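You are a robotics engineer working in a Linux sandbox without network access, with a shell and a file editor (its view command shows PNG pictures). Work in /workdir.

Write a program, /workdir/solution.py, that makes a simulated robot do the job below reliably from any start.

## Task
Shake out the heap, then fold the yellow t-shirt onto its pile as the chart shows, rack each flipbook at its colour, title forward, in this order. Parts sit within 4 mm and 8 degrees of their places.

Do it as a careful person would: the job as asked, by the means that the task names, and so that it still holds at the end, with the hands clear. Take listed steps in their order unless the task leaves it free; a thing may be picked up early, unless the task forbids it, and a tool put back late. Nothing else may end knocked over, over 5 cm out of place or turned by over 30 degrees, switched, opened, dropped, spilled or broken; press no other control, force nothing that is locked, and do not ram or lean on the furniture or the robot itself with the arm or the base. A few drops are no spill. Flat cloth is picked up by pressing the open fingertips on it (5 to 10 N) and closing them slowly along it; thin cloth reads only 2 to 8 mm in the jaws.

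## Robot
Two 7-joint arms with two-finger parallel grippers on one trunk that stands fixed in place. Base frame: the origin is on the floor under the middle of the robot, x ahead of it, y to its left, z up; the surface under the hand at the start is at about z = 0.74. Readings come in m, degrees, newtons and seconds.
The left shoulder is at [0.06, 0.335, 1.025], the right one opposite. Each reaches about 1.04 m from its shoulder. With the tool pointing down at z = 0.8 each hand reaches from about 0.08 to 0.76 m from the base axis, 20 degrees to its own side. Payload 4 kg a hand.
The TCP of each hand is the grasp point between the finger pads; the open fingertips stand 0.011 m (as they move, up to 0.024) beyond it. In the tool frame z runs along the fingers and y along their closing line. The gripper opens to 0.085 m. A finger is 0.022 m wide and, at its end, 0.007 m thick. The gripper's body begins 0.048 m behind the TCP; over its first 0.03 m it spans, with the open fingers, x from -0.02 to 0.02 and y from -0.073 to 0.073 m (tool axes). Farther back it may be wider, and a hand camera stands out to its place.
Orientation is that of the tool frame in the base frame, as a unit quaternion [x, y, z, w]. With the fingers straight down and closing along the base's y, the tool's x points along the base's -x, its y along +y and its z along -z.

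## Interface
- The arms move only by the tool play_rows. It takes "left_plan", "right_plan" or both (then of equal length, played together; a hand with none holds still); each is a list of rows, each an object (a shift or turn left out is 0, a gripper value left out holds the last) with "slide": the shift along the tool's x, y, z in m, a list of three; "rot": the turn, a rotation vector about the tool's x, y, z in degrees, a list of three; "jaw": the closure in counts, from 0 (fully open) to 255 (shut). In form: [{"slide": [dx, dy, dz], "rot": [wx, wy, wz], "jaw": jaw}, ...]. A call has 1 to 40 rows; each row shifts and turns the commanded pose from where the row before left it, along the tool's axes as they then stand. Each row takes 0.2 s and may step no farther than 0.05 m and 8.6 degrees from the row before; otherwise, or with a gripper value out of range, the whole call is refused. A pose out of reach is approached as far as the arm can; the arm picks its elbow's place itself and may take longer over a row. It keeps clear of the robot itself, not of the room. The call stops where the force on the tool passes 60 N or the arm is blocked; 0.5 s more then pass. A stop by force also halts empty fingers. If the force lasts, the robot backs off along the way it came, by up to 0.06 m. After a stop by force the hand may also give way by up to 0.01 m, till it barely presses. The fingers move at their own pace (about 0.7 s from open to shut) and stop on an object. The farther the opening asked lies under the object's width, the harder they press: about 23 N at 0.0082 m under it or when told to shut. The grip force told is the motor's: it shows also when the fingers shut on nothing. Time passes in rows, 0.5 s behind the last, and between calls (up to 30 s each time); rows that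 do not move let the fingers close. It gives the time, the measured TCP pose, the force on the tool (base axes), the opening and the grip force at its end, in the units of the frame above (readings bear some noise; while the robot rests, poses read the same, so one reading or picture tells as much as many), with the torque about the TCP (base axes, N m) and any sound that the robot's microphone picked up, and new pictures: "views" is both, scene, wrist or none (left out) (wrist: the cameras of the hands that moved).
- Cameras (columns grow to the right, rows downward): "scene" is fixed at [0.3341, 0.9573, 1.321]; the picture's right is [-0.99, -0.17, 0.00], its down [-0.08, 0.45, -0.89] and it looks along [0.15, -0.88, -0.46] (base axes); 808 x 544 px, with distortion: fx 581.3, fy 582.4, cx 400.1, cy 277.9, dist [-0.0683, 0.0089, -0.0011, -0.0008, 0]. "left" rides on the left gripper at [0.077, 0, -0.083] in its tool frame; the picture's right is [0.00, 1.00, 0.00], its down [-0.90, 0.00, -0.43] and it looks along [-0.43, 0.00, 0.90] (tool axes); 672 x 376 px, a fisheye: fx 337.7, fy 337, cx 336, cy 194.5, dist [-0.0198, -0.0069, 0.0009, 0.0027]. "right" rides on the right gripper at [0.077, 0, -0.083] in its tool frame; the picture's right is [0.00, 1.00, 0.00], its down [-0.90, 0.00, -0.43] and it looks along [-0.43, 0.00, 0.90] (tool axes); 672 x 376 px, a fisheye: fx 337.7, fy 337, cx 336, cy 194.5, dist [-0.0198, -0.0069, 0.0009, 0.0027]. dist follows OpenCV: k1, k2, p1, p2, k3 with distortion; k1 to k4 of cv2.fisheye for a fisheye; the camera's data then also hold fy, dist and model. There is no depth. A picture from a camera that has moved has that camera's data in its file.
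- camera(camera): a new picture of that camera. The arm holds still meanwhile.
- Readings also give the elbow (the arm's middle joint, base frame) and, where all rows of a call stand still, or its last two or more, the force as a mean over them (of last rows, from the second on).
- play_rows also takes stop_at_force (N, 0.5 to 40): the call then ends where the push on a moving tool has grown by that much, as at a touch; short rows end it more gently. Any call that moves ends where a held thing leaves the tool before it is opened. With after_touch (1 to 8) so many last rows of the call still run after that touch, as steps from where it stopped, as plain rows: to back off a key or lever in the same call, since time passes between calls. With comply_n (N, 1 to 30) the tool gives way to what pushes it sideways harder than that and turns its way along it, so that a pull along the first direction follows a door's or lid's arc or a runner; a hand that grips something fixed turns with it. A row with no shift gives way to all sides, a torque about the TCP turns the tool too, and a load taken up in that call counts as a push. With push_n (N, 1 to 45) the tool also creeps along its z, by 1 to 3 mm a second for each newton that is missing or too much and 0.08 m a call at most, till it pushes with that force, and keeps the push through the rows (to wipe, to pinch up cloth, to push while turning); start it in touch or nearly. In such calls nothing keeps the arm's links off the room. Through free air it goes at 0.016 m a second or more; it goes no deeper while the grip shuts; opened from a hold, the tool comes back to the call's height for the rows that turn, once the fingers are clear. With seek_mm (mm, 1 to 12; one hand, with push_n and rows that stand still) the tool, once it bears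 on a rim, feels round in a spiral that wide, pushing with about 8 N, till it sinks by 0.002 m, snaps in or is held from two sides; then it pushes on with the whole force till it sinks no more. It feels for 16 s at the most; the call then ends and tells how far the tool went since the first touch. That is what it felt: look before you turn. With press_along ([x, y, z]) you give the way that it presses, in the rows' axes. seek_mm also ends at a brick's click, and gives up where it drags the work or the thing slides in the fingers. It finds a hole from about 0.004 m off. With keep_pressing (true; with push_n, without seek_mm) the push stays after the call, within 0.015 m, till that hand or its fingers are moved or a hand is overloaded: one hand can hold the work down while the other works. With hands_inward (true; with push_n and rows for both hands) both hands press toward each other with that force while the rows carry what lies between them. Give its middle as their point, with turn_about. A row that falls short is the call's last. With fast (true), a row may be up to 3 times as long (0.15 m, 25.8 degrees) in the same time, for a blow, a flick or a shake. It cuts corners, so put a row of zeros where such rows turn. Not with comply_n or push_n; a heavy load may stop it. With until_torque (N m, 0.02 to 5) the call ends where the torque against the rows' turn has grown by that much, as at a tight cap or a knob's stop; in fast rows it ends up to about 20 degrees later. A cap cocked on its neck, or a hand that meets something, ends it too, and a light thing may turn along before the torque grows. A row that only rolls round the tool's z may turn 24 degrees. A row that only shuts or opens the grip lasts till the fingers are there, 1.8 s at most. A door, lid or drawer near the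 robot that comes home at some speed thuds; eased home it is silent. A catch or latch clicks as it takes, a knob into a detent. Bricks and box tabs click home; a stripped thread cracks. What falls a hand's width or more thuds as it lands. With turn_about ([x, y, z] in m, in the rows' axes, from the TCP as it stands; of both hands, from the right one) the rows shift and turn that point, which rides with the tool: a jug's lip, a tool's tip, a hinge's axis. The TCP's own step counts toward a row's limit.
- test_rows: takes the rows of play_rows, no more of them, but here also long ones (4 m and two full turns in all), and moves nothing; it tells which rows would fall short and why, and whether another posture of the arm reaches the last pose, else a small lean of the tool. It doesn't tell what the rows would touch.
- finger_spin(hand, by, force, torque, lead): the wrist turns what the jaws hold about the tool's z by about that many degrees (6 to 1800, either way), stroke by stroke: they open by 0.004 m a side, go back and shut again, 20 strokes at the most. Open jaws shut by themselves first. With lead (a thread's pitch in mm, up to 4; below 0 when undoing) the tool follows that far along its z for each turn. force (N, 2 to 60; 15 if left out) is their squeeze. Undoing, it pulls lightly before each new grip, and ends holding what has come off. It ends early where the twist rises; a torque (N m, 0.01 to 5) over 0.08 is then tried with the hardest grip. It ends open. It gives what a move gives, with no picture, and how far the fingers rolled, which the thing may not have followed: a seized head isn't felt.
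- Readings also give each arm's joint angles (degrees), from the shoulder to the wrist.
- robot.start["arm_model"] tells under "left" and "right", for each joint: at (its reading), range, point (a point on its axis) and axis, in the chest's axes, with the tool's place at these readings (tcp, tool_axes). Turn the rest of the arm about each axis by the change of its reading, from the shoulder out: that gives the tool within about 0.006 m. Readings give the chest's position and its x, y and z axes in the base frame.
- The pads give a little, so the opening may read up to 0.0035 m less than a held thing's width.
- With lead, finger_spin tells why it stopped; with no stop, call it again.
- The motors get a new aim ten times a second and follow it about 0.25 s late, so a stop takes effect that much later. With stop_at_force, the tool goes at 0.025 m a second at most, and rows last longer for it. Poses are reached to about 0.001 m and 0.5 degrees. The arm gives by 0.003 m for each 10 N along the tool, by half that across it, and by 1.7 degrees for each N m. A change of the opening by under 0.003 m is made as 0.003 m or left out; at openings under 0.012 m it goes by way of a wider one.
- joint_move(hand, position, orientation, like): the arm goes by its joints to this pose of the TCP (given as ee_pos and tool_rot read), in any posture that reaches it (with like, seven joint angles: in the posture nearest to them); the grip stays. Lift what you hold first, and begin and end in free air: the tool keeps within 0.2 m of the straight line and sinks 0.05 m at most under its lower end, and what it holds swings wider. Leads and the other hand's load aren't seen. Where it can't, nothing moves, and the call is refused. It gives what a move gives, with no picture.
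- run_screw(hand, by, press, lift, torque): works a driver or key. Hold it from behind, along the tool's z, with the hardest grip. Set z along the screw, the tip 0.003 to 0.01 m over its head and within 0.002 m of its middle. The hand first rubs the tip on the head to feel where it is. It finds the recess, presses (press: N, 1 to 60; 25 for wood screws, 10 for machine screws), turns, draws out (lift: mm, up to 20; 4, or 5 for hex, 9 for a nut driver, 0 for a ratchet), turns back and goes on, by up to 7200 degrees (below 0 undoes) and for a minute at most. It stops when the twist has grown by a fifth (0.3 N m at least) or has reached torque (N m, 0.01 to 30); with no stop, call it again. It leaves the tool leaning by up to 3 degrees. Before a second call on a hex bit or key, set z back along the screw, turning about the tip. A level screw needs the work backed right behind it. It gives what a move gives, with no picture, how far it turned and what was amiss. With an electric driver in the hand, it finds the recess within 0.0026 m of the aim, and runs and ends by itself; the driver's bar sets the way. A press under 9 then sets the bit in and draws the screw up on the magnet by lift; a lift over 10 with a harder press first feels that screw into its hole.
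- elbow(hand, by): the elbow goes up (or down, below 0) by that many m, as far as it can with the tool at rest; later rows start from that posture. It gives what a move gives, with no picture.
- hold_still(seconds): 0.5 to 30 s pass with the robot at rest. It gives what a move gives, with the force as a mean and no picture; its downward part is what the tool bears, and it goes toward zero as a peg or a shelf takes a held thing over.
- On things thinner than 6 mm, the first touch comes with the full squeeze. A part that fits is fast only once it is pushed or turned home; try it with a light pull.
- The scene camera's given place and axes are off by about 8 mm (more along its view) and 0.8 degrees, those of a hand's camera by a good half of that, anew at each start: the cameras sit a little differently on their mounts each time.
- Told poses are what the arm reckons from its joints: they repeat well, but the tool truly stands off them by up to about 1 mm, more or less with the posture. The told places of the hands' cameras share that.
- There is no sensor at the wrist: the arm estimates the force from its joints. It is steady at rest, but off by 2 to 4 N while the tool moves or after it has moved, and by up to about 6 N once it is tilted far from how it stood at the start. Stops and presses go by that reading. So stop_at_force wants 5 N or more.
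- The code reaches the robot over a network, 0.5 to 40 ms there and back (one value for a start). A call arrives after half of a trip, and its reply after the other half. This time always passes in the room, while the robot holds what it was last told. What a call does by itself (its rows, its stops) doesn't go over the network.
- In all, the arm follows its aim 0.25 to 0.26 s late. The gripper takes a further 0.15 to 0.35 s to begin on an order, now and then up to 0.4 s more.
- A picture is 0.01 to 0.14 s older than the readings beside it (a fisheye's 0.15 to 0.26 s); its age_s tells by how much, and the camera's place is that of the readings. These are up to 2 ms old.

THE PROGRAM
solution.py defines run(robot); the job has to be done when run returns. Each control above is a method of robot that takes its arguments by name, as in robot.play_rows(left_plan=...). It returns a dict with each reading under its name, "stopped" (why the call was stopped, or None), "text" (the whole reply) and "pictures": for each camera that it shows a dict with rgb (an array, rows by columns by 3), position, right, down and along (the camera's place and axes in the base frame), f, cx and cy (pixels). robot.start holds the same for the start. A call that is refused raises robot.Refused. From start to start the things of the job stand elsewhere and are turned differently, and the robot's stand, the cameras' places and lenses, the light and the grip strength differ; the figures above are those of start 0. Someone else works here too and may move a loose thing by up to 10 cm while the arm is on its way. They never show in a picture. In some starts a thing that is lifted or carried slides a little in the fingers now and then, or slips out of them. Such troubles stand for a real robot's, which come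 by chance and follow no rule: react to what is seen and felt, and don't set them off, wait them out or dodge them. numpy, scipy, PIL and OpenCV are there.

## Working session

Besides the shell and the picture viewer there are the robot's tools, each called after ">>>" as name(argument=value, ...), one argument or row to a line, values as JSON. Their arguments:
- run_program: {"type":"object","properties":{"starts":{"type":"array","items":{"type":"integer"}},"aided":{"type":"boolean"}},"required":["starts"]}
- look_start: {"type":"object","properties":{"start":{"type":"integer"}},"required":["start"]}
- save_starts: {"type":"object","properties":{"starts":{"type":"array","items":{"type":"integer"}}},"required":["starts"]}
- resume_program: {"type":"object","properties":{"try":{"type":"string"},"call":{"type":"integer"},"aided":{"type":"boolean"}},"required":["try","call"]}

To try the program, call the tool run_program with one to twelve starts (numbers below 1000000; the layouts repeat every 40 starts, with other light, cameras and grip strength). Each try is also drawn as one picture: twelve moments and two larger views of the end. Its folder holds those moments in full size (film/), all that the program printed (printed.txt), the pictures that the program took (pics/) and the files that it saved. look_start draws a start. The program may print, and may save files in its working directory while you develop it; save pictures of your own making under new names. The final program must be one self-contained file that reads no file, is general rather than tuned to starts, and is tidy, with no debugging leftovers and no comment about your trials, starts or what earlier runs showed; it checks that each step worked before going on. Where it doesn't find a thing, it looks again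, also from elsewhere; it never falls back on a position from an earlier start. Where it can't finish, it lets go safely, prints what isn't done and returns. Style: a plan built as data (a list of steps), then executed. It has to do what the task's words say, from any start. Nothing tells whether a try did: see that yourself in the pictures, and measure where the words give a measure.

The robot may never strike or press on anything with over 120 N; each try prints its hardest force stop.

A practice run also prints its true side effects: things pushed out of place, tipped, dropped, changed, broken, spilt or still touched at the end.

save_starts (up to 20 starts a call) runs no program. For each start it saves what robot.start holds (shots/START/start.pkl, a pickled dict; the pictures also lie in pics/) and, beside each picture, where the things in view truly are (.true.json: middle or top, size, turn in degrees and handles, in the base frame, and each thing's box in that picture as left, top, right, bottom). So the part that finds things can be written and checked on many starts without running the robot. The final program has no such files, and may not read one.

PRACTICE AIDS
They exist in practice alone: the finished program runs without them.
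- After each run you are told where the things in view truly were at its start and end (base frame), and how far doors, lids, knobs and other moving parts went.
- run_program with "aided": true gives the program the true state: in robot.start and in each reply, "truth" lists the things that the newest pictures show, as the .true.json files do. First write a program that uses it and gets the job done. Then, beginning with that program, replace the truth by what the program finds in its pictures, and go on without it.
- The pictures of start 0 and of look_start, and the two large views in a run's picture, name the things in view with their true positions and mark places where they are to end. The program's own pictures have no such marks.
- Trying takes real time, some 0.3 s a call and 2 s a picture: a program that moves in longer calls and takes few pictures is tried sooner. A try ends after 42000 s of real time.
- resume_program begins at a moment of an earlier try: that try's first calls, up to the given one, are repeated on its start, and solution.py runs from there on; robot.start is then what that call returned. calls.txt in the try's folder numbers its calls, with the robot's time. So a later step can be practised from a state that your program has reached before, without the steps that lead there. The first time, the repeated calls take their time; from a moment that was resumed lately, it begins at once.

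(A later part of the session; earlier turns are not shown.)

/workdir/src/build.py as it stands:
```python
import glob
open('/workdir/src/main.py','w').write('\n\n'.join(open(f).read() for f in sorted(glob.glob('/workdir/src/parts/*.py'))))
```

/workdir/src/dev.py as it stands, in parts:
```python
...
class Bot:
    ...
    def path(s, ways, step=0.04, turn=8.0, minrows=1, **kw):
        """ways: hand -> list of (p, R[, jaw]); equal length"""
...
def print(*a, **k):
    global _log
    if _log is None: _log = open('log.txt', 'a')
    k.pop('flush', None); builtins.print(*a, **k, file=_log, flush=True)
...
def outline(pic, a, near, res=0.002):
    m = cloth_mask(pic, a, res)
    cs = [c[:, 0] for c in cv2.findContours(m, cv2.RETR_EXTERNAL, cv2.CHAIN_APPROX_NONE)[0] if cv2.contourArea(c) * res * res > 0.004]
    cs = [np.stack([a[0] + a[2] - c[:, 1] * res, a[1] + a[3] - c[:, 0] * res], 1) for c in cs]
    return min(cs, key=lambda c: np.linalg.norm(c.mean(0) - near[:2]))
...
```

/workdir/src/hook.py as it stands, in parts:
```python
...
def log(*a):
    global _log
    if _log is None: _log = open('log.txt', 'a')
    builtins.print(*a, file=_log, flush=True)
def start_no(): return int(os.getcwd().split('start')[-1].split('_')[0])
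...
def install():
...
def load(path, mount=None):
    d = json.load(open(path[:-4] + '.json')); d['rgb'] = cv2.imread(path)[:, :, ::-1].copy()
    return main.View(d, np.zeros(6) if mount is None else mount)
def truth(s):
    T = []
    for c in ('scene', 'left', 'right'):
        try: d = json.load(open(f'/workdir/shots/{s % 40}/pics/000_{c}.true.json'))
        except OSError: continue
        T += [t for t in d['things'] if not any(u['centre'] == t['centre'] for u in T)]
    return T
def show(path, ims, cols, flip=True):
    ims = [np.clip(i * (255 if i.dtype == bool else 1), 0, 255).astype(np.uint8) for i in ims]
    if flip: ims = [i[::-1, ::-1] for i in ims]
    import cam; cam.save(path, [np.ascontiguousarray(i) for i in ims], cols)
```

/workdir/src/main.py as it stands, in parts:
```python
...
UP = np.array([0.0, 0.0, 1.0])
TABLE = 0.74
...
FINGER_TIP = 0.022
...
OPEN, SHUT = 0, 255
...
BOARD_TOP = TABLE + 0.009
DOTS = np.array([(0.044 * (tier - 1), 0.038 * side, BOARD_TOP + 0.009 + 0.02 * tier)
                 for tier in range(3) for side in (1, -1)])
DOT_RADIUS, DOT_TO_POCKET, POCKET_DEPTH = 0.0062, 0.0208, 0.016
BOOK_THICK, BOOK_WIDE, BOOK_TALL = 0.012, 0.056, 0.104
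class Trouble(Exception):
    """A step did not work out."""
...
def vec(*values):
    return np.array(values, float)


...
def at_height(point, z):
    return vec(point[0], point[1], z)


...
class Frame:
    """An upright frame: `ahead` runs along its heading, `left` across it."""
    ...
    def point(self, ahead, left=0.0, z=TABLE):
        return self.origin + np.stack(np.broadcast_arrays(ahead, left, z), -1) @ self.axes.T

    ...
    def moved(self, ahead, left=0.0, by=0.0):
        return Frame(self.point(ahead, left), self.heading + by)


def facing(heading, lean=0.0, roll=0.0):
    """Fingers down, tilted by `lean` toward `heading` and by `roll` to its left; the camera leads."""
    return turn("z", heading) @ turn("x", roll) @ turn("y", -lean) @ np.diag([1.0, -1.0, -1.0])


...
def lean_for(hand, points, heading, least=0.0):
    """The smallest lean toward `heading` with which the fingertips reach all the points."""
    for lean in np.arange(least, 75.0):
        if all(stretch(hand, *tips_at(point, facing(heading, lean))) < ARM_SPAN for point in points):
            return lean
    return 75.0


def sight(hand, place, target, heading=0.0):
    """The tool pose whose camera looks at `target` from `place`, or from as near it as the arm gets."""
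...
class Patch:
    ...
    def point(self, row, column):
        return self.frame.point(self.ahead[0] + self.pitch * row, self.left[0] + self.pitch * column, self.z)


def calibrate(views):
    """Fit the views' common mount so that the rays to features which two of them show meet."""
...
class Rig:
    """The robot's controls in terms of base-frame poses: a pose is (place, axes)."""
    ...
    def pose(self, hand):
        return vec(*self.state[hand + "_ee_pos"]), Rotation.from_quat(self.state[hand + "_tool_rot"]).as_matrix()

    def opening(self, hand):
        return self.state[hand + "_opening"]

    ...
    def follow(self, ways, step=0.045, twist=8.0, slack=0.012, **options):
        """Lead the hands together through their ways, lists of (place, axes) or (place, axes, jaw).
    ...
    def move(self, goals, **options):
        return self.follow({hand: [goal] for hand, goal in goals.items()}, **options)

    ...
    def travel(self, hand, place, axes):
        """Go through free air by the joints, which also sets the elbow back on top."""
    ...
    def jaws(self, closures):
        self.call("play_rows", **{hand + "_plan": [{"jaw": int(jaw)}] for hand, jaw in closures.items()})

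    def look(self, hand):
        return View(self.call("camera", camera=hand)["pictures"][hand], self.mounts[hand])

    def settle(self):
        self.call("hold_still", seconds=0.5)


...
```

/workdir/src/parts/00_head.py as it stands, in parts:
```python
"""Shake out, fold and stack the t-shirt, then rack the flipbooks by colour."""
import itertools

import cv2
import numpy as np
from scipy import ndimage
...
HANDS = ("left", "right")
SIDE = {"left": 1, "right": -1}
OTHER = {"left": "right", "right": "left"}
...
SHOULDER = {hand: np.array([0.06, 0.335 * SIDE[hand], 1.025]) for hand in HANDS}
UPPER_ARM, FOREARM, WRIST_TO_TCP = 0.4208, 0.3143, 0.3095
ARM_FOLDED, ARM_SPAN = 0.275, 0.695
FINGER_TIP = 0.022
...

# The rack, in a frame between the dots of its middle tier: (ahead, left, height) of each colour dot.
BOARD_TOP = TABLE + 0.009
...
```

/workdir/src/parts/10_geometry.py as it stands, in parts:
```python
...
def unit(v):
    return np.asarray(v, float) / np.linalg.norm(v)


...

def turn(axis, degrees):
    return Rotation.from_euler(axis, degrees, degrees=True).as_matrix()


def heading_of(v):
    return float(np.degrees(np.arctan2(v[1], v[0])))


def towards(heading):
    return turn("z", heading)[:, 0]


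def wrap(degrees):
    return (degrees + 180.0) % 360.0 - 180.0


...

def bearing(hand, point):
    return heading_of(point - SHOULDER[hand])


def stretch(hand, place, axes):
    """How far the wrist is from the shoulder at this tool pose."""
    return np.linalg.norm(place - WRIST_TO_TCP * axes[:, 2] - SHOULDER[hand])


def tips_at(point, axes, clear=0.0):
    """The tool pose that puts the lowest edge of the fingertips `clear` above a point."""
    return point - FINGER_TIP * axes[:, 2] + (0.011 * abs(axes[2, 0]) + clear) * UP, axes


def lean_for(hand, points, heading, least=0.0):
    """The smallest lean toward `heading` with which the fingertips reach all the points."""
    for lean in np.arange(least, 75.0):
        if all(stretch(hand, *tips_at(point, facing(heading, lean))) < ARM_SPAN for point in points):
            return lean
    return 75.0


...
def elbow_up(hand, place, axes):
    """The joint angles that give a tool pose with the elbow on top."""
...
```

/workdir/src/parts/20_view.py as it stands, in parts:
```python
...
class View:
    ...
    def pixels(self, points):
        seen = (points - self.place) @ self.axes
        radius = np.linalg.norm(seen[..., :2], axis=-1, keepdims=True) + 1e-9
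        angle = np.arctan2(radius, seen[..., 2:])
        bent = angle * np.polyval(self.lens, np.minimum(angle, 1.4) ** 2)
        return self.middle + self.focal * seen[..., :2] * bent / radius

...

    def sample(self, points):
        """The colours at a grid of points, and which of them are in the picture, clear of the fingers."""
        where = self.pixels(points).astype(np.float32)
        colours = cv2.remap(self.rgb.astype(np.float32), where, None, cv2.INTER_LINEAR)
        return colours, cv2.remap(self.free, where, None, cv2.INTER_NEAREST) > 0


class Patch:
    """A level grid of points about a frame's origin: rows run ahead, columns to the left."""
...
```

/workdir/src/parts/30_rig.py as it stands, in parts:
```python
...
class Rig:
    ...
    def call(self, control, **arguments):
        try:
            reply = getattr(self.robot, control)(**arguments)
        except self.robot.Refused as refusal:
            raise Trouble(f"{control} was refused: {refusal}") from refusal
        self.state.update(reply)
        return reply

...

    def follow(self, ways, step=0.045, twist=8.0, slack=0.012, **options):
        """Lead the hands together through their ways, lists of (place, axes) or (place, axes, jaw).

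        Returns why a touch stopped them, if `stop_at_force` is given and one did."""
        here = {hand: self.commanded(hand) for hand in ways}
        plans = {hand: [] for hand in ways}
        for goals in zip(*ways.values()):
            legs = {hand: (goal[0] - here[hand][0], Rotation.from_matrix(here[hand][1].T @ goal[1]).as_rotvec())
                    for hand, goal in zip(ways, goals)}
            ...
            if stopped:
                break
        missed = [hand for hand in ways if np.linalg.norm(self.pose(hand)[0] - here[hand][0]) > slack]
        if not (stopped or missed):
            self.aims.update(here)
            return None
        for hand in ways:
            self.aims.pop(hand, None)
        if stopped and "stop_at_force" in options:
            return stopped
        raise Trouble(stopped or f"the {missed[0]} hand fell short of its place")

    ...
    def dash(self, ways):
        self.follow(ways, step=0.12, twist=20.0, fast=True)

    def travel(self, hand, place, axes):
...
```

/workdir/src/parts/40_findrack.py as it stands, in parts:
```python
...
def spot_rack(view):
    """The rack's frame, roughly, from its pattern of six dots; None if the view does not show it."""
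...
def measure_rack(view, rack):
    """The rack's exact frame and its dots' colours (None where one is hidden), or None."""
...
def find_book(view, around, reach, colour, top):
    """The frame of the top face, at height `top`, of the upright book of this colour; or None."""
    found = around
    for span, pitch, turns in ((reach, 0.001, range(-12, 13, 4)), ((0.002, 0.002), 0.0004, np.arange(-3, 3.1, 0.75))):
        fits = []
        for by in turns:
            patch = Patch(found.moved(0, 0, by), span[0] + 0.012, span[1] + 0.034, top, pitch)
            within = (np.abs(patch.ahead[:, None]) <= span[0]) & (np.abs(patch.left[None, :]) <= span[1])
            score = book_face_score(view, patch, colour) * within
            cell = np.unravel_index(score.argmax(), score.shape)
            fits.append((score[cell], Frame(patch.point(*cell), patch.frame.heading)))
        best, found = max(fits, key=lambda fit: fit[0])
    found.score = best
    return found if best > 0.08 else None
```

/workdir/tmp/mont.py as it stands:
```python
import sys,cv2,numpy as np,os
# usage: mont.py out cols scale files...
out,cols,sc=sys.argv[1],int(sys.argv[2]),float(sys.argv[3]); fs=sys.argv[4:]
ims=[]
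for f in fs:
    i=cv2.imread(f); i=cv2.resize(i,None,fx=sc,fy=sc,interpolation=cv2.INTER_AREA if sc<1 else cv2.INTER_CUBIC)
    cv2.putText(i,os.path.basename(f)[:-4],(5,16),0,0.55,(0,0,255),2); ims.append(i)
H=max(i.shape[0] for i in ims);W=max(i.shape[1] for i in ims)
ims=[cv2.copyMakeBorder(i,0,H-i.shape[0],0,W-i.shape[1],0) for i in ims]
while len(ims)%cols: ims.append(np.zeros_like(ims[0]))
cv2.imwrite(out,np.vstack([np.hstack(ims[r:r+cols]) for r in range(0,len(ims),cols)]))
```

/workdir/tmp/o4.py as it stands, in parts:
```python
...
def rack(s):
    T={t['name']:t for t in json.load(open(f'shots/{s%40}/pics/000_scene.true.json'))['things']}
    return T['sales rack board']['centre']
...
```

```bash
cd /workdir; python3 - <<'E'
p='/workdir/src/parts/40_findrack.py'; s=open(p).read()
s=s.replace("    found.score = best\n    return found if best > 0.08 else None","    return found if best > 0.13 else None")
open(p,'w').write(s)
E
cat > src/parts/70_books.py <<'E'
# ---------------------------------------------------------------- racking the books

BOOK_JAW, BOOK_GRIP_DEPTH = 48, 0.012


def pocket_of(job, slot):
    """The frame of a pocket and the height of its floor."""
    ahead, left, dot_z = DOTS[slot]
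    return job.rack.moved(ahead + DOT_TO_POCKET, left), dot_z - 0.001


def look_down(job, hand, frame, height):
    target = frame.point(0.0)
    job.rig.travel(hand, *sight(hand, target + height * UP, target, frame.heading))
    job.rig.settle()
    return job.rig.look(hand)


def is_racked(job, slot):
    """Look down on the rack, bring its place up to date and tell whether this pocket holds its book."""
    view = look_down(job, job.book_hand, job.rack.moved(0.02), 0.37)
    measured = measure_rack(view, job.rack)
    if measured:
        job.rack = measured[0]
    pocket, floor = pocket_of(job, slot)
    return find_book(view, pocket, (0.012, 0.007), job.colours[slot], floor + BOOK_TALL) is not None


def find_standing_book(job, slot):
    for ahead, left in ((-0.15, 0.0), (-0.1, 0.0), (-0.15, -0.12), (-0.15, 0.12)):
        view = look_down(job, job.book_hand, job.rack.moved(ahead, left), 0.37)
        book = find_book(view, job.rack.moved(-0.16, left), (0.09, 0.09), job.colours[slot], BOARD_TOP + BOOK_TALL)
        if book:
            return book
    raise Trouble("the book is not to be seen")


def carry_book(job, slot, book):
    rig, hand = job.rig, job.book_hand
    pocket, floor = pocket_of(job, slot)
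    held = BOOK_TALL - BOOK_GRIP_DEPTH
    grip, seat = book.point(0, 0, BOARD_TOP + held), pocket.point(0, 0, floor + held)
    cruise = max(BOARD_TOP, floor - 0.02) + BOOK_TALL + 0.015 + held
    lean = lean_for(hand, [at_height(seat, cruise - FINGER_TIP)], pocket.heading)
    take, put = facing(book.heading, lean), facing(pocket.heading, lean)
    rig.travel(hand, grip + 0.1 * UP, take)
    rig.follow({hand: [(grip + 0.05 * UP, take, BOOK_JAW)] * 2})
    if rig.move({hand: (grip, take)}, stop_at_force=10):
        raise Trouble("the fingers met something beside the book")
    rig.jaws({hand: SHUT})
    if abs(rig.opening(hand) - BOOK_WIDE) > 0.006:
        raise Trouble("the book is not in the fingers")
    rig.look(hand)
    rig.follow({hand: [(grip + 0.025 * UP, take), (at_height(grip, cruise), take), (at_height(seat, cruise), put),
                       (seat + (POCKET_DEPTH + 0.008) * UP, put)]}, step=0.03)
    rig.settle()
    rig.look(hand)
    rig.move({hand: (seat - 0.002 * UP, put)}, stop_at_force=12)
    print("depth", rig.pose(hand)[0] - seat)
    rig.jaws({hand: BOOK_JAW + 12})
    rig.move({hand: (seat + 0.07 * UP, put)})
    rig.jaws({hand: OPEN})
E
cat > src/parts/60_survey.py <<'E'
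# ---------------------------------------------------------------- survey

class Job:
    """What is known about the work."""

    def __init__(self, robot):
        self.rig = Rig(robot)
        self.rack = self.colours = self.book_hand = None


def calibrate_over(job, hand, target, overview):
    """Picture a spot from several sides and fit the camera's mount to those pictures."""
    views = [overview]
    for ahead, left, height, heading in ((0, 0.11, 0.28, -70), (0.03, 0.06, 0.25, -30), (0.0, 0, 0.32, 0),
                                         (0.06, -0.05, 0.25, 30), (0, -0.11, 0.28, 70)):
        job.rig.travel(hand, *sight(hand, target + vec(ahead, left, height), target, heading))
        job.rig.settle()
        views.append(job.rig.look(hand))
    calibrate(views)
    print(hand, "mount", job.rig.mounts[hand])


def survey_rack(job):
    job.book_hand = hand = "left"
    for ahead, left in ((0.55, 0.28), (0.55, 0.58), (0.55, 0.0), (0.75, 0.3), (0.4, 0.3)):
        view = look_down(job, hand, Frame(vec(ahead, left)), 0.52)
        rough = spot_rack(view)
        if rough:
            calibrate_over(job, hand, rough.point(-0.05, 0, TABLE + 0.05), view)
            rough = spot_rack(view) or rough
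            measured = measure_rack(look_down(job, hand, rough.moved(-0.03), 0.34), rough)
            if measured and all(colour is not None for colour in measured[1]):
                job.rack, job.colours = measured
                return
    raise Trouble("the rack is not to be seen")
E
python3 src/build.py; cat > solution.py <<'E'
import sys; sys.path.insert(0,'/workdir/src')
from hook import *
def run(robot):
    install(); job = Job(robot); rig = job.rig
    try:
        k = np.array([t for t in truth(start_no()) if t['name']=='sales rack board'][0]['centre'])
        look_down(job, 'right', Frame(vec(0.6, -0.35)), 0.52)
        survey_rack(job); log('RACK', job.rack.origin - k, job.rack.heading)
        for slot in range(6):
            log('RACKED?', is_racked(job, slot), job.rack.origin - k)
            carry_book(job, slot, find_standing_book(job, slot))
        for slot in range(6): log('RACKED?', is_racked(job, slot))
    except Exception: log(traceback.format_exc())
E
```

```text
(no output)
```

>>> run_program(
  starts=[2,31,18,37],
)

```text
start 2: the program ran to its end; ended at 225 s after 150 calls; force stops 0; side effects: none; picture: runs/021_start2/film.png
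truly, at the start (base frame, m): yellow t-shirt middle [0.696, -0.458, 0.774], its own corners (two of the hem, then the upper outer ends) [[0.765, -0.451, 0.742], [0.709, -0.456, 0.741], [0.659, -0.367, 0.741], [0.763, -0.533, 0.745]], the middle of its top edge [0.605, -0.461, 0.742], 21% lying open; pocket flipbook middle [0.315, 0.163, 0.801], turned -90.0 degrees; pocket flipbook middle [0.37, 0.247, 0.801], turned -90.0 degrees; pocket flipbook middle [0.26, 0.163, 0.801], turned -90.0 degrees; pocket flipbook middle [0.37, 0.163, 0.801], turned -90.0 degrees; pocket flipbook middle [0.26, 0.247, 0.801], turned -90.0 degrees; pocket flipbook middle [0.315, 0.247, 0.801], turned -90.0 degrees; sales rack middle [0.483, 0.205, 0.781], turned -90.0 degrees; sales rack board middle [0.395, 0.205, 0.75], turned -90.0 degrees; folded yellow t-shirt middle [0.36, -0.539, 0.78], turned -90.0 degrees; folded yellow t-shirt middle [0.37, -0.536, 0.759], turned -93.0 degrees; shirt pile board middle [0.365, -0.534, 0.744], turned -92.0 degrees
truly, at the end (base frame, m): yellow t-shirt middle [0.696, -0.458, 0.774], its own corners (two of the hem, then the upper outer ends) [[0.765, -0.451, 0.742], [0.709, -0.456, 0.741], [0.659, -0.367, 0.741], [0.763, -0.533, 0.745]], the middle of its top edge [0.605, -0.461, 0.742], 21% lying open; pocket flipbook middle [0.448, 0.243, 0.809], turned -89.0 degrees; pocket flipbook middle [0.447, 0.167, 0.809], turned -90.0 degrees; pocket flipbook middle [0.491, 0.243, 0.829], turned -90.0 degrees; pocket flipbook middle [0.491, 0.167, 0.829], turned -91.0 degrees; pocket flipbook middle [0.536, 0.243, 0.849], turned -90.0 degrees; pocket flipbook middle [0.535, 0.168, 0.849], turned -90.0 degrees; sales rack middle [0.483, 0.205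, 0.781], turned -90.0 degrees; sales rack board middle [0.395, 0.205, 0.75], turned -90.0 degrees

start 31: the program ran to its end; ended at 217 s after 150 calls; force stops 0; side effects: none; picture: runs/021_start31/film.png
truly, at the start (base frame, m): yellow t-shirt middle [0.935, -0.409, 0.774], its own corners (two of the hem, then the upper outer ends) [[1.003, -0.419, 0.742], [0.948, -0.41, 0.741], [0.922, -0.312, 0.741], [0.981, -0.499, 0.745]], the middle of its top edge [0.846, -0.39, 0.742], 21% lying open; pocket flipbook middle [0.515, 0.213, 0.801], turned -90.0 degrees; pocket flipbook middle [0.57, 0.297, 0.801], turned -90.0 degrees; pocket flipbook middle [0.46, 0.213, 0.801], turned -90.0 degrees; pocket flipbook middle [0.57, 0.213, 0.801], turned -90.0 degrees; pocket flipbook middle [0.46, 0.297, 0.801], turned -90.0 degrees; pocket flipbook middle [0.515, 0.297, 0.801], turned -90.0 degrees; sales rack board middle [0.595, 0.255, 0.75], turned -90.0 degrees; sales rack middle [0.683, 0.255, 0.781], turned -90.0 degrees; folded yellow t-shirt middle [0.583, -0.5, 0.78], turned -92.0 degrees; folded yellow t-shirt middle [0.593, -0.498, 0.759], turned -94.0 degrees
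truly, at the end (base frame, m): yellow t-shirt middle [0.935, -0.409, 0.774], its own corners (two of the hem, then the upper outer ends) [[1.003, -0.419, 0.742], [0.948, -0.41, 0.741], [0.922, -0.312, 0.741], [0.981, -0.499, 0.745]], the middle of its top edge [0.846, -0.39, 0.742], 21% lying open; pocket flipbook middle [0.647, 0.293, 0.809], turned -89.0 degrees; pocket flipbook middle [0.648, 0.218, 0.809], turned -90.0 degrees; pocket flipbook middle [0.691, 0.293, 0.829], turned -90.0 degrees; pocket flipbook middle [0.692, 0.217, 0.829], turned -90.0 degrees; pocket flipbook middle [0.735, 0.293, 0.849], turned -90.0 degrees; pocket flipbook middle [0.735, 0.217, 0.849], turned -90.0 degrees; sales rack middle [0.683, 0.255, 0.781], turned -90.0 degrees; sales rack board middle [0.595, 0.255, 0.75], turned -90.0 degrees; folded yellow t-shirt middle [0.583, -0.5, 0.78], turned -92.0 degrees; folded yellow t-shirt middle [0.593, -0.498, 0.759], turned -94.0 degrees; shirt pile board middle [0.589, -0.495, 0.744], turned -93.0 degrees; folding chart middle [1.03, 0.083, 0.873], turned -103.0 degrees

start 18: the program ran to its end; ended at 217 s after 150 calls; force stops 0; side effects: none; picture: runs/021_start18/film.png
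truly, at the start (base frame, m): yellow t-shirt middle [0.791, -0.638, 0.774], its own corners (two of the hem, then the upper outer ends) [[0.858, -0.656, 0.742], [0.804, -0.641, 0.741], [0.788, -0.54, 0.741], [0.828, -0.732, 0.745]], the middle of its top edge [0.704, -0.61, 0.742], 21% lying open; pocket flipbook middle [0.415, -0.037, 0.801], turned -90.0 degrees; pocket flipbook middle [0.47, 0.047, 0.801], turned -90.0 degrees; pocket flipbook middle [0.36, -0.037, 0.801], turned -90.0 degrees; pocket flipbook middle [0.47, -0.037, 0.801], turned -90.0 degrees; pocket flipbook middle [0.36, 0.047, 0.801], turned -90.0 degrees; pocket flipbook middle [0.415, 0.047, 0.801], turned -90.0 degrees; sales rack board middle [0.495, 0.005, 0.75], turned -90.0 degrees; folded yellow t-shirt middle [0.484, -0.701, 0.78], turned -99.0 degrees; folded yellow t-shirt middle [0.493, -0.704, 0.759], turned -102.0 degrees; sales rack middle [0.583, 0.005, 0.781], turned -90.0 degrees; shirt pile board middle [0.489, -0.697, 0.744], turned -101.0 degrees
truly, at the end (base frame, m): yellow t-shirt middle [0.791, -0.638, 0.774], its own corners (two of the hem, then the upper outer ends) [[0.858, -0.656, 0.742], [0.804, -0.641, 0.741], [0.788, -0.54, 0.741], [0.828, -0.732, 0.745]], the middle of its top edge [0.704, -0.61, 0.742], 21% lying open; pocket flipbook middle [0.547, 0.043, 0.809], turned -90.0 degrees; pocket flipbook middle [0.547, -0.033, 0.809], turned -90.0 degrees; pocket flipbook middle [0.591, 0.042, 0.829], turned -90.0 degrees; pocket flipbook middle [0.59, -0.034, 0.829], turned -90.0 degrees; pocket flipbook middle [0.634, 0.043, 0.849], turned -90.0 degrees; pocket flipbook middle [0.635, -0.033, 0.849], turned -91.0 degrees; sales rack middle [0.583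, 0.005, 0.781], turned -90.0 degrees; sales rack board middle [0.495, 0.005, 0.75], turned -90.0 degrees

start 37: the program ran to its end; ended at 199 s after 126 calls; force stops 0; side effects: none; picture: runs/021_start37/film.png
truly, at the start (base frame, m): yellow t-shirt middle [0.724, 0.074, 0.774], its own corners (two of the hem, then the upper outer ends) [[0.79, 0.093, 0.742], [0.736, 0.078, 0.741], [0.671, 0.157, 0.741], [0.803, 0.012, 0.745]], the middle of its top edge [0.634, 0.054, 0.742], 21% lying open; pocket flipbook middle [0.315, 0.663, 0.801], turned -90.0 degrees; pocket flipbook middle [0.37, 0.747, 0.801], turned -90.0 degrees; pocket flipbook middle [0.26, 0.663, 0.801], turned -90.0 degrees; pocket flipbook middle [0.37, 0.663, 0.801], turned -90.0 degrees; pocket flipbook middle [0.26, 0.747, 0.801], turned -90.0 degrees; pocket flipbook middle [0.315, 0.747, 0.801], turned -90.0 degrees; folded yellow t-shirt middle [0.37, 0.005, 0.78], turned -91.0 degrees; folded yellow t-shirt middle [0.38, 0.007, 0.759], turned -93.0 degrees; sales rack board middle [0.395, 0.705, 0.75], turned -90.0 degrees; sales rack middle [0.483, 0.705, 0.781], turned -90.0 degrees; shirt pile board middle [0.376, 0.01, 0.744], turned -92.0 degrees
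truly, at the end (base frame, m): yellow t-shirt middle [0.724, 0.074, 0.774], its own corners (two of the hem, then the upper outer ends) [[0.79, 0.093, 0.742], [0.736, 0.078, 0.741], [0.671, 0.157, 0.741], [0.803, 0.012, 0.745]], the middle of its top edge [0.634, 0.054, 0.742], 21% lying open; pocket flipbook middle [0.447, 0.743, 0.809], turned -89.0 degrees; pocket flipbook middle [0.448, 0.668, 0.809], turned -90.0 degrees; pocket flipbook middle [0.49, 0.744, 0.829], turned -90.0 degrees; pocket flipbook middle [0.492, 0.668, 0.829], turned -90.0 degrees; pocket flipbook middle [0.534, 0.744, 0.849], turned -90.0 degrees; pocket flipbook middle [0.315, 0.747, 0.801], turned -90.0 degrees; sales rack board middle [0.395, 0.705, 0.75], turned -90.0 degrees; sales rack middle [0.483, 0.705, 0.781], turned -90.0 degrees
```

```bash
cd /workdir; grep -h -E "RACK|depth|mount|REFUSED|Trouble|stop" runs/021_start{2,37}/log.txt | cut -c1-150 | head -70; tail -28 runs/021_start37/log.txt | cut -c1-200
```

```text
left mount [-0.     -0.0006  0.0005  0.0033  0.0004 -0.0043]
RACK [ 0.0761  0.0006 -0.75  ] 0.06179266568356835
RACKED? False [ 0.0762  0.0008 -0.75  ]
depth [ 0.0001 -0.0003  0.0007]
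RACKED? False [ 0.0765  0.0008 -0.75  ]
depth [ 0.     -0.0008  0.0002]
RACKED? False [ 0.0764  0.0009 -0.75  ]
depth [-0.0003 -0.0004  0.0003]
RACKED? False [ 0.0763  0.0008 -0.75  ]
depth [ 0.     -0.0003  0.0002]
RACKED? False [ 0.0764  0.0007 -0.75  ]
depth [ 0.0001 -0.0003  0.    ]
RACKED? False [ 0.0766  0.0007 -0.75  ]
depth [-0.      0.0005  0.    ]
RACKED? True
RACKED? True
RACKED? True
RACKED? True
RACKED? True
RACKED? True
left mount [ 0.0025  0.0018 -0.0035  0.0047  0.0034 -0.007 ]
RACK [ 0.0759  0.001  -0.75  ] -0.06828947812224498
RACKED? False [ 0.0758  0.0011 -0.75  ]
39 play_rows  follow<move<carry_book<run t 85.1 real 5 stopped in row 1 (left hand): the force on the tool changed by as much as was asked; the comman
depth [ 0.0008 -0.0002  0.0136]
RACKED? False [ 0.0756  0.0011 -0.75  ]
depth [-0.     -0.0005 -0.    ]
RACKED? False [ 0.0756  0.0011 -0.75  ]
depth [ 0.0003 -0.0001  0.0009]
RACKED? False [ 0.0756  0.0011 -0.75  ]
depth [-0.      0.0003  0.0004]
RACKED? False [ 0.0756  0.0011 -0.75  ]
depth [ 0.0002 -0.      0.0002]
RACKED? False [ 0.0756  0.0011 -0.75  ]
126 play_rows  follow<carry_book<run t 199.2 real 4 stopped in row 5 (left hand): the held thing left the tool; the commanded pose is now the measured
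    raise Trouble(stopped or f"the {missed[0]} hand fell short of its place")
main.Trouble: stopped in row 5 (left hand): the held thing left the tool; the commanded pose is now the measured one
118 joint_move  travel<look_down<find_standing_book<run t 188.9 real 4  
       l [0.286  0.7064 1.0021] F [0.1, 0.5, 1.0] op 0.0848 0.1 q [-75, 15, 2, 103, -30, 59, 92]
119 hold_still  settle<look_down<find_standing_book<run t 189.9 real 2  
120 camera left look<look_down<find_standing_book<run t 189.9 real 1  
121 joint_move  travel<carry_book<run t 192.4 real 5  
       l [0.3153 0.7478 0.9408] F [-0.2, 1.0, 0.8] op 0.0848 0.1 q [-58, 30, 2, 87, -1, 63, 60]
122 play_rows  follow<carry_book<run t 193.5 real 3  
       l [0.3142 0.7473 0.891 ] F [-0.3, 2.2, 1.8] op 0.0689 0.1 q [-58, 33, 2, 91, -1, 56, 60]
123 play_rows  follow<move<carry_book<run t 196.0 real 7  
       l [0.3157 0.7474 0.8411] F [-1.2, 2.0, 3.4] op 0.0689 0.0 q [-58, 37, 2, 94, -1, 49, 60]
124 play_rows  jaws<carry_book<run t 197.8 real 7  
       l [0.3157 0.7473 0.8415] F [1.1, 1.2, 0.2] op 0.0561 39.9 q [-58, 37, 1, 95, -1, 48, 60]
125 camera left look<carry_book<run t 197.8 real 2  
126 play_rows  follow<carry_book<run t 199.2 real 4 stopped in row 5 (left hand): the held thing left the tool; the commanded pose is now the measured one {'stopped in row 5 (left hand)': 'the held th
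       l [0.3149 0.7478 0.9462] F [-1.4, 0.2, -0.6] op 0.0185 1.9 q [-57, 29, 2, 86, -1, 64, 59]
Traceback (most recent call last):
  File "solution.py", line 11, in run
    carry_book(job, slot, find_standing_book(job, slot))
    ~~~~~~~~~~^^^^^^^^^^^^^^^^^^^^^^^^^^^^^^^^^^^^^^^^^^
  File "/workdir/src/main.py", line 531, in carry_book
    rig.follow({hand: [(grip + 0.025 * UP, take), (at_height(grip, cruise), take), (at_height(seat, cruise), put),
    ~~~~~~~~~~^^^^^^^^^^^^^^^^^^^^^^^^^^^^^^^^^^^^^^^^^^^^^^^^^^^^^^^^^^^^^^^^^^^^^^^^^^^^^^^^^^^^^^^^^^^^^^^^^^^^
  File "/workdir/src/main.py", line 307, in follow
    raise Trouble(stopped or f"the {missed[0]} hand fell short of its place")
main.Trouble: stopped in row 5 (left hand): the held thing left the tool; the commanded pose is now the measured one
```

```bash
cd /workdir; grep -A1 -E "^3[3-9] |^40 " runs/021_start37/log.txt | cut -c1-170; ls runs/021_start31/pics | grep png | tr '\n' ' '; cd runs/021_start31/pics; F=$(ls *_left.png); python3 ../../../tmp/mont.py ../../../tmp/m.png 3 0.7 $(echo $F | cut -d' ' -f9-12,19,20,31,32,33)
```

```text
33 play_rows  follow<move<carry_book<run t 77.5 real 5  
       l [0.3156 0.6647 0.841 ] F [-0.6, 2.0, 2.7] op 0.0693 0.0 q [-51, 31, 2, 108, -2, 41, 54]
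34 play_rows  jaws<carry_book<run t 79.2 real 7  
       l [0.3156 0.6644 0.8411] F [-0.8, 1.0, 2.2] op 0.0561 40.7 q [-51, 30, 2, 108, -2, 41, 54]
35 camera left look<carry_book<run t 79.2 real 2  
36 play_rows  follow<carry_book<run t 82.6 real 11  
       l [0.4478 0.7443 0.8739] F [-1.2, 1.6, -1.2] op 0.0561 40.1 q [-47, 43, 1, 75, -1, 62, 47]
37 hold_still  settle<carry_book<run t 83.6 real 4  
38 camera left look<carry_book<run t 83.6 real 1  
39 play_rows  follow<move<carry_book<run t 85.1 real 5 stopped in row 1 (left hand): the force on the tool changed by as much as was asked; the commanded pose now lies on
       l [0.4484 0.7439 0.8626] F [-1.2, 0.8, 0.6] op 0.0561 40.7 q [-46, 44, 1, 75, 0, 61, 47]
--
40 play_rows  jaws<carry_book<run t 86.2 real 4  
       l [0.4484 0.7439 0.8626] F [-1.1, 1.5, 1.2] op 0.0649 0.1 q [-46, 44, 1, 75, 0, 61, 47]
000_left.png 000_right.png 000_scene.png 004_right.png 008_left.png 012_left.png 016_left.png 020_left.png 023_left.png 027_left.png 031_left.png 034_left.png 038_left.png 044_left.png 048_left.png 056_left.png 060_left.png 066_left.png 070_left.png 078_left.png 082_left.png 088_left.png 091_left.png 100_left.png 103_left.png 109_left.png 112_left.png 120_left.png 124_left.png 129_left.png 133_left.png 141_left.png 144_left.png 150_left.png 153_left.png 161_left.png 164_left.png 167_left.png 170_left.png 173_left.png 177_left.png 
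```

View /workdir/tmp/m.png

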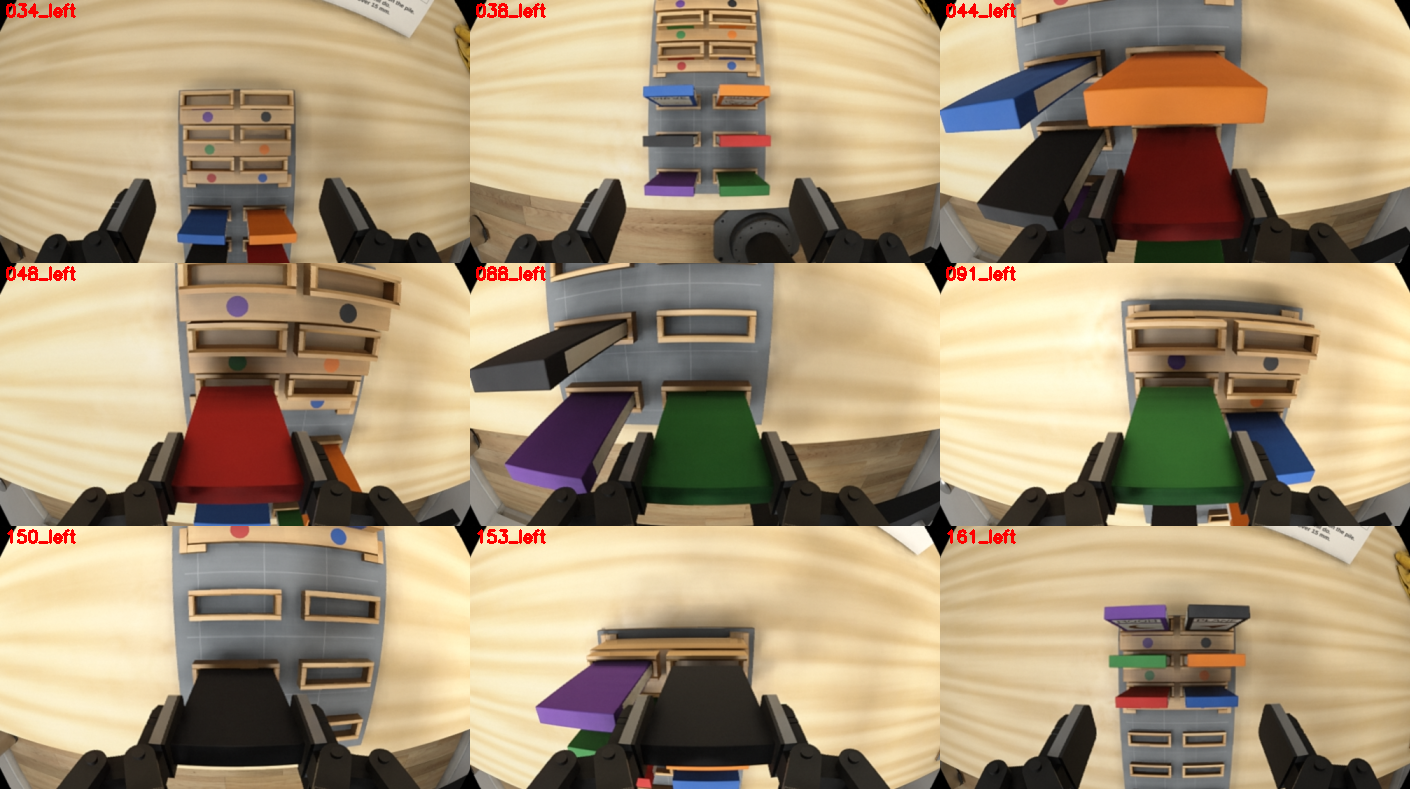

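```bash
cd /workdir; grep -E "edges" runs/019_start47/log.txt runs/016_start47/log.txt | sed 's/np.float64//g'; python3 tmp/mont.py tmp/m.png 4 0.7 runs/019_start47/{aleft,bleft,aright,bright}.png; grep -E "^ +(left|right)|^[0-9]" runs/009_start47/log.txt | cut -c1-140 | head -24
```

```text
runs/019_start47/log.txt:edges [(0.088), (0.086), (0.086), (0.11), (0.144)]
runs/019_start47/log.txt:edges [(0.088), (0.088), (0.088), (0.084), (0.07)]
runs/019_start47/log.txt:edges [(0.092), (0.09), (0.094), (0.112), (0.148)]
runs/019_start47/log.txt:edges [(0.092), (0.09), (0.092), (0.09), (0.076)]
1 play_rows t 63.9 real 8.1  
     left [0.6241 0.0602 0.9921] F [-0.7, 0.9, 0.8] op 0.0287 0.0 q [17, 38, -23, 68, 24, 65, -37]
     right [ 0.6568 -0.2347  0.9414] F [-1.0, 0.0, -0.5] op 0.0284 0.1 q [-1, 37, -21, 79, 22, 53, -31]
2 play_rows t 66.4 real 35.4  
     left [0.6678 0.0264 0.7678] F [0.2, -0.4, 1.9] op 0.0287 0.1 q [21, 58, -16, 69, 30, 43, -44]
     right [ 0.6498 -0.2341  0.7685] F [0.6, -0.3, 1.2] op 0.0284 0.2 q [4, 49, -12, 90, 28, 29, -38]
3 play_rows t 68.3 real 68.9  
     left [0.6689 0.0252 0.7678] F [-0.2, -0.8, 7.3] op 0.0024 23.0 q [21, 58, -16, 69, 30, 43, -44]
     right [ 0.6527 -0.2328  0.7676] F [-0.8, 0.9, 6.8] op 0.0036 22.6 q [4, 50, -12, 90, 28, 29, -38]
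4 play_rows t 71.0 real 79.5  
     left [0.4411 0.0552 1.2221] F [0.5, -0.5, -0.4] op 0.0024 22.7 q [31, 8, -22, 74, 26, 81, -53]
     right [ 0.4395 -0.2138  1.2209] F [1.2, 3.0, 0.9] op 0.0032 22.9 q [-2, -8, -23, 88, 8, 72, -23]
5 play_rows t 72.4 real 49.1  
     left [0.4374 0.0548 1.2151] F [-0.3, -1.9, 0.0] op 0.0024 22.9 q [33, 4, -23, 81, 31, 75, -59]
     right [ 0.4377 -0.2149  1.2147] F [1.2, 1.9, 1.4] op 0.0032 23.3 q [-4, -12, -24, 95, 8, 63, -22]
6 play_rows t 76.6 real 168.7  
     left [0.7088 0.0555 0.7714] F [1.1, -1.7, 0.9] op 0.0024 22.3 q [19, 59, -17, 68, 37, 40, -51]
     right [ 0.7079 -0.2153  0.771 ] F [0.1, 1.7, 0.7] op 0.0032 22.9 q [2, 54, -18, 82, 38, 30, -41]
7 play_rows t 78.7 real 80.2  
     left [0.7095 0.0573 0.7701] F [0.7, 0.5, 0.1] op 0.032 0.1 q [19, 59, -16, 68, 37, 40, -51]
     right [ 0.7071 -0.2171  0.7682] F [-0.1, 0.2, 1.7] op 0.0325 0.0 q [2, 54, -18, 83, 39, 30, -42]
8 play_rows t 80.8 real 30.5  
     left [0.4503 0.2803 1.0795] F [0.3, 0.4, -0.4] op 0.0852 0.0 q [-20, -2, -28, 106, 2, 56, -9]
     right [ 0.4257 -0.0962  1.1912] F [1.3, 0.2, 1.9] op 0.0848 0.1 q [9, 3, -37, 83, 19, 76, -48]
```

View /workdir/tmp/m.png

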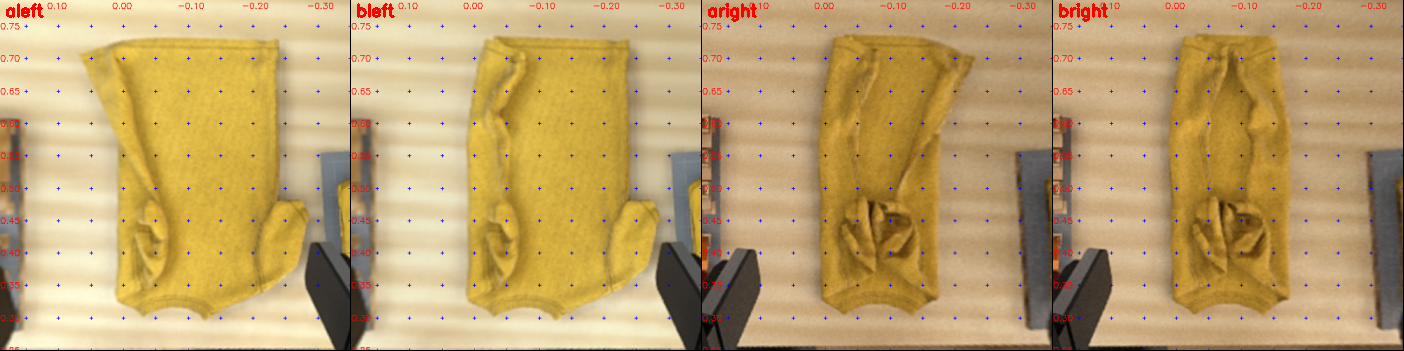

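```bash
cd /workdir; python3 - <<'E'
p='src/parts/00_head.py'; s=open(p).read()
s=s.replace("import itertools\n","import itertools\nfrom collections import Counter, namedtuple\nfrom functools import partial\n")
s=s.replace("ARM_FOLDED, ARM_SPAN = 0.275, 0.695","ARM_FOLDED, ARM_SPAN, WRIST_BEND = 0.275, 0.70, 106.0")
s=s.replace('''# The rack, in''','''# The shirt, lying flat and as the chart folds it, and its pile.
SHIRT_LONG, BODY_HALF, CUFF_SPAN = 0.425, 0.153, 0.445
FOLDED_LONG, FOLDED_HALF = 0.224, 0.091
PILE_TOP = TABLE + 0.051

# The rack, in''')
open(p,'w').write(s)
p='src/parts/10_geometry.py'; s=open(p).read()
s=s.replace('''def turn(axis, degrees):
    return Rotation.from_euler(axis, degrees, degrees=True).as_matrix()
''','''def turn(axis, degrees):
    i, j = {"x": (1, 2), "y": (2, 0), "z": (0, 1)}[axis]
    matrix, angle = np.eye(3), np.radians(degrees)
    matrix[i, i] = matrix[j, j] = np.cos(angle)
    matrix[j, i], matrix[i, j] = np.sin(angle), -np.sin(angle)
    return matrix
''')
s=s.replace('''def bearing(''','''def tilted(axes, heading, by):
    """The same tool with its fingers swung further toward `heading`."""
    return turn("z", heading) @ turn("y", -by) @ turn("z", -heading) @ axes


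def bearing(''')
s=s.replace('''    for lean in np.arange(least, 75.0):
        if all(stretch(hand, *tips_at(point, facing(heading, lean))) < ARM_SPAN for point in points):
            return lean
    return 75.0
''','''    for lean in np.arange(least, 70.0):
        if all(stretch(hand, *tips_at(point, facing(heading, lean))) < ARM_SPAN for point in points):
            return lean
    return 70.0
''')
s+='''

def within_reach(hand, point, axes, give=0.0):
    """The pose with the fingertips at a point, tilted from `axes` no more than the arm needs.

    With `give`, the point may come that much nearer to the shoulder."""
    heading = bearing(hand, point)
    for nearer in np.arange(0.0, give + 0.001, 0.02):
        for by in sorted(range(-40, 86, 2), key=abs):
            pose = tips_at(point - nearer * towards(heading), tilted(axes, heading, by))
            downward = -pose[1][2, 2]
            span = ARM_SPAN + (0.02 if downward < 0.35 else 0.0)
            if downward > 0.05 and ARM_FOLDED < stretch(hand, *pose) < span:
                if abs(elbow_up(hand, *pose)[5]) < WRIST_BEND:
                    return pose
    raise Trouble(f"the {hand} hand cannot reach {np.round(point, 2)}")
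'''
open(p,'w').write(s)
p='src/parts/20_view.py'; s=open(p).read()
s=s.replace('''    def sample(self''','''    def hide(self, frame, ahead, left, top):
        """Leave out the part of the picture that a box on the table takes up."""
        steps = np.linspace(-1, 1, 5)
        box = frame.point(ahead * steps[:, None, None], left * steps[None, :, None], vec(TABLE, top))
        corners = np.clip(self.pixels(box).reshape(-1, 2), -2000, 2000).astype(np.int32)
        cv2.fillConvexPoly(self.free, cv2.convexHull(corners), 0)

    def sample(self''')
open(p,'w').write(s)
p='src/parts/30_rig.py'; s=open(p).read()
s=s.replace('''        self.follow(ways, step=0.12, twist=20.0, fast=True)
''','''        self.follow(ways, step=0.14, twist=20.0, slack=0.025, fast=True)

    def shifted(self, hand, shift):
        place, axes = self.pose(hand)
        return place + shift, axes

    def tips(self, hand):
        place, axes = self.pose(hand)
        return place + FINGER_TIP * axes[:, 2]
''').replace("slack=0.012, **options","slack=0.016, **options")
s=s.replace('''        if stopped and "stop_at_force" in options:
            return stopped
''','''        if stopped and "stop_at_force" in options and "left the tool" not in stopped:
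            return stopped
''')
open(p,'w').write(s)
E
cat > src/parts/50_findshirt.py <<'E'
# ---------------------------------------------------------------- finding the shirt and the pile

class Shape:
    """The outline of a piece of yellow cloth, seen from above."""

    def __init__(self, patch, mask, views=()):
        self.patch, self.mask, self.views = patch, mask, views
        contours = cv2.findContours(mask.astype(np.uint8), cv2.RETR_EXTERNAL, cv2.CHAIN_APPROX_NONE)[0]
        columns, rows = max(contours, key=len)[:, 0].T
        self.outline = patch.point(rows, columns)
        self.inside = patch.points[mask]
        self.centre = self.inside.mean(0)
        self.area = mask.sum() * patch.pitch ** 2

    def side_edge(self, frame, ahead, side, band=0.01):
        """How far the cloth reaches to one side of the frame's axis, that far along it."""
        local = frame.local(self.outline)
        across = side * local[np.abs(local[:, 0] - ahead) < band, 1]
        return across.max() if len(across) else 0.0

    def end_edge(self, frame, left, end, band=0.01):
        """How far along the frame's axis the cloth's far (+1) or near (-1) end lies."""
        local = frame.local(self.outline)
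        along = end * local[np.abs(local[:, 1] - left) < band, 0]
        return end * along.max() if len(along) else 0.0

    def straightened(self, frame, stations):
        """The frame moved onto the line midway between the cloth's sides at these stations."""
        middles = [(self.side_edge(frame, at, 1, 0.004) - self.side_edge(frame, at, -1, 0.004)) / 2 for at in stations]
        slope, offset = np.polyfit(stations, middles, 1)
        return frame.moved(0.0, offset, np.degrees(np.arctan(slope)))

    def farthest(self, point):
        return self.outline[np.linalg.norm((self.outline - point)[:, :2], axis=1).argmax()]

    def inset(self, tip, by):
        """A point that far into the cloth from a tip of its outline."""
        near = self.inside[np.linalg.norm((self.inside - tip)[:, :2], axis=1) < 0.05]
        return at_height(tip + by * unit(at_height(near.mean(0) - tip, 0.0)), TABLE)


def tint_of(colours):
    red, green, blue = np.moveaxis(colours + 4.0, -1, 0)
    return np.log(np.sqrt(red * green) / blue)


def yellow_shapes(views, patch):
    """The pieces of cloth that the views agree on, largest first."""
    shown, denied = np.zeros((2, *patch.points.shape[:2]), bool)
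    for view in views:
        colours, seen = view.sample(patch.points)
        tint, light = tint_of(cv2.GaussianBlur(colours, (0, 0), 0.7)), colours.sum(-1)
        seen &= light > 70
        plain = seen & (tint < 0.7)
        if plain.any():
            wood = np.median(tint[plain & (light >= np.percentile(light[plain], 60))])
            yellow = tint > wood + 0.38
            shown |= seen & yellow
            denied |= seen & ~yellow
    labels, count = ndimage.label(ndimage.binary_opening(shown & ~denied, np.ones((3, 3))))
    masks = [ndimage.binary_fill_holes(labels == label) for label in range(1, count + 1)
             if np.sum(labels == label) * patch.pitch ** 2 > 0.011]
    return sorted((Shape(patch, mask, views) for mask in masks), key=lambda shape: -shape.area)


def on_grey(shape):
    """The share of a shape's surroundings that is grey board."""
    ring = ndimage.binary_dilation(shape.mask, iterations=7) & ~ndimage.binary_dilation(shape.mask, iterations=2)
    colours, seen = shape.views[0].sample(shape.patch.points)
    grey = (tint_of(colours) < 0.15) & (colours.sum(-1) < 560)
    return np.sum(grey & ring & seen) / max(1, np.sum(ring & seen))


def box_of(shape, heading):
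    """The frame, length and width of the smallest rectangle round a shape, turned near `heading`."""
    boxes = []
    for by in np.arange(-30, 30.1, 0.5):
        frame = Frame(shape.centre, heading + by)
        local = frame.local(shape.outline)
        low, high = local.min(0), local.max(0)
        boxes.append((frame.moved(*(low + high) / 2), *(high - low)))
    return min(boxes, key=lambda box: box[1] * box[2])


def find_hem(shape, heading):
    """The frame in the middle of the hem, pointing out of the shirt, if the hem end lies flat and free."""
    fits = []
    for by in range(-50, 51, 2):
        frame = Frame(shape.centre, heading + by)
        ahead, left = frame.local(shape.outline).T
        front = np.median(ahead[ahead > ahead.max() - 0.025])
        end = ahead > front - 0.09
        middle, half = (left[end].max() + left[end].min()) / 2, np.ptp(left[end]) / 2
        miss = np.minimum(np.abs(ahead[end] - front), np.abs(np.abs(left[end] - middle) - BODY_HALF))
        fits.append((np.sqrt(np.mean(miss ** 2)) + 0.3 * abs(half - BODY_HALF), frame.moved(front, middle)))
    miss, hem = min(fits, key=lambda fit: fit[0])
    print("hem miss", miss)
    return hem if miss < 0.013 else None


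def shows_print(shape, frame):
    """Whether the drawing on the shirt's front shows, given the frame at its collar."""
    patch = Patch(frame.moved(0.165), 0.06, 0.055, shape.patch.z, 0.001)
    shares = []
    for view in shape.views:
        colours, seen = view.sample(patch.points)
        light = cv2.GaussianBlur(colours[..., :2].sum(-1), (0, 0), 0.8)
        lines = light < 0.86 * cv2.morphologyEx(light, cv2.MORPH_CLOSE, np.ones((7, 7), np.uint8))
        shares.append(np.sum(lines & seen) / max(1, seen.sum()))
    print("print share", shares)
    return max(shares) > 0.03


def flat_frame(shape, hem):
    """The frame from the collar toward the hem, if the whole body lies flat and both sleeves are out."""
    frame = shape.straightened(hem.moved(-SHIRT_LONG), np.linspace(0.25, 0.39, 8))
    collar = np.mean([shape.end_edge(frame, side * 0.05, -1, 0.02) for side in (1, -1)])
    frame = frame.moved(collar)
    length = shape.end_edge(frame, 0.0, 1, 0.1)
    shoulders = [shape.end_edge(frame, side * 0.11, -1) for side in (1, -1)]
    sleeves = [shape.side_edge(frame, 0.13, side, 0.04) for side in (1, -1)]
    waist = [shape.side_edge(frame, at, side) for at in (0.25, 0.32) for side in (1, -1)]
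    print("flat?", length, np.round(shoulders, 3), np.round(sleeves, 3), np.round(waist, 3), frame.origin, frame.heading)
    whole = abs(length - SHIRT_LONG) < 0.022 and max(shoulders) < 0.06 and min(sleeves) > BODY_HALF - 0.012
    return frame if whole and np.ptp(waist) < 0.025 else None
E
cat > src/parts/60_survey.py <<'E'
# ---------------------------------------------------------------- survey

class Job:
    """The robot and what has been found out about the work."""

    def __init__(self, robot):
        self.rig = Rig(robot)
        self.rack = self.colours = self.pile = None
        self.work = None        # frame of the free table, where the collar is to lie
        self.shirt = None       # frame of the spread shirt, from its collar toward its hem
        self.last_seen = None   # where to look for the shirt first
        self.edges = {}         # how far each folded side lies from the shirt's middle
        self.holding = set()    # the hands that have cloth in them


def nearer_hand(point):
    return min(HANDS, key=lambda hand: np.linalg.norm(point - SHOULDER[hand]))


def look_down(job, hand, frame, height):
    target = frame.point(0.0)
    job.rig.travel(hand, *sight(hand, target + height * UP, target, frame.heading))
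    job.rig.settle()
    return job.rig.look(hand)


def calibrate_over(job, hand, target, overview):
    """Picture a spot from several sides and fit the camera's mount to those pictures."""
    views = [overview]
    for ahead, left, height, heading in ((0, 0.11, 0.28, -70), (0.03, 0.06, 0.25, -30), (0, 0, 0.32, 0),
                                         (0.06, -0.05, 0.25, 30), (0, -0.11, 0.28, 70)):
        job.rig.travel(hand, *sight(hand, target + vec(ahead, left, height), target, heading))
        job.rig.settle()
        views.append(job.rig.look(hand))
    calibrate(views)
    print(hand, "mount", job.rig.mounts[hand])


def overviews(job, hand):
    """Pictures from high above one place after another on a hand's side of the table."""
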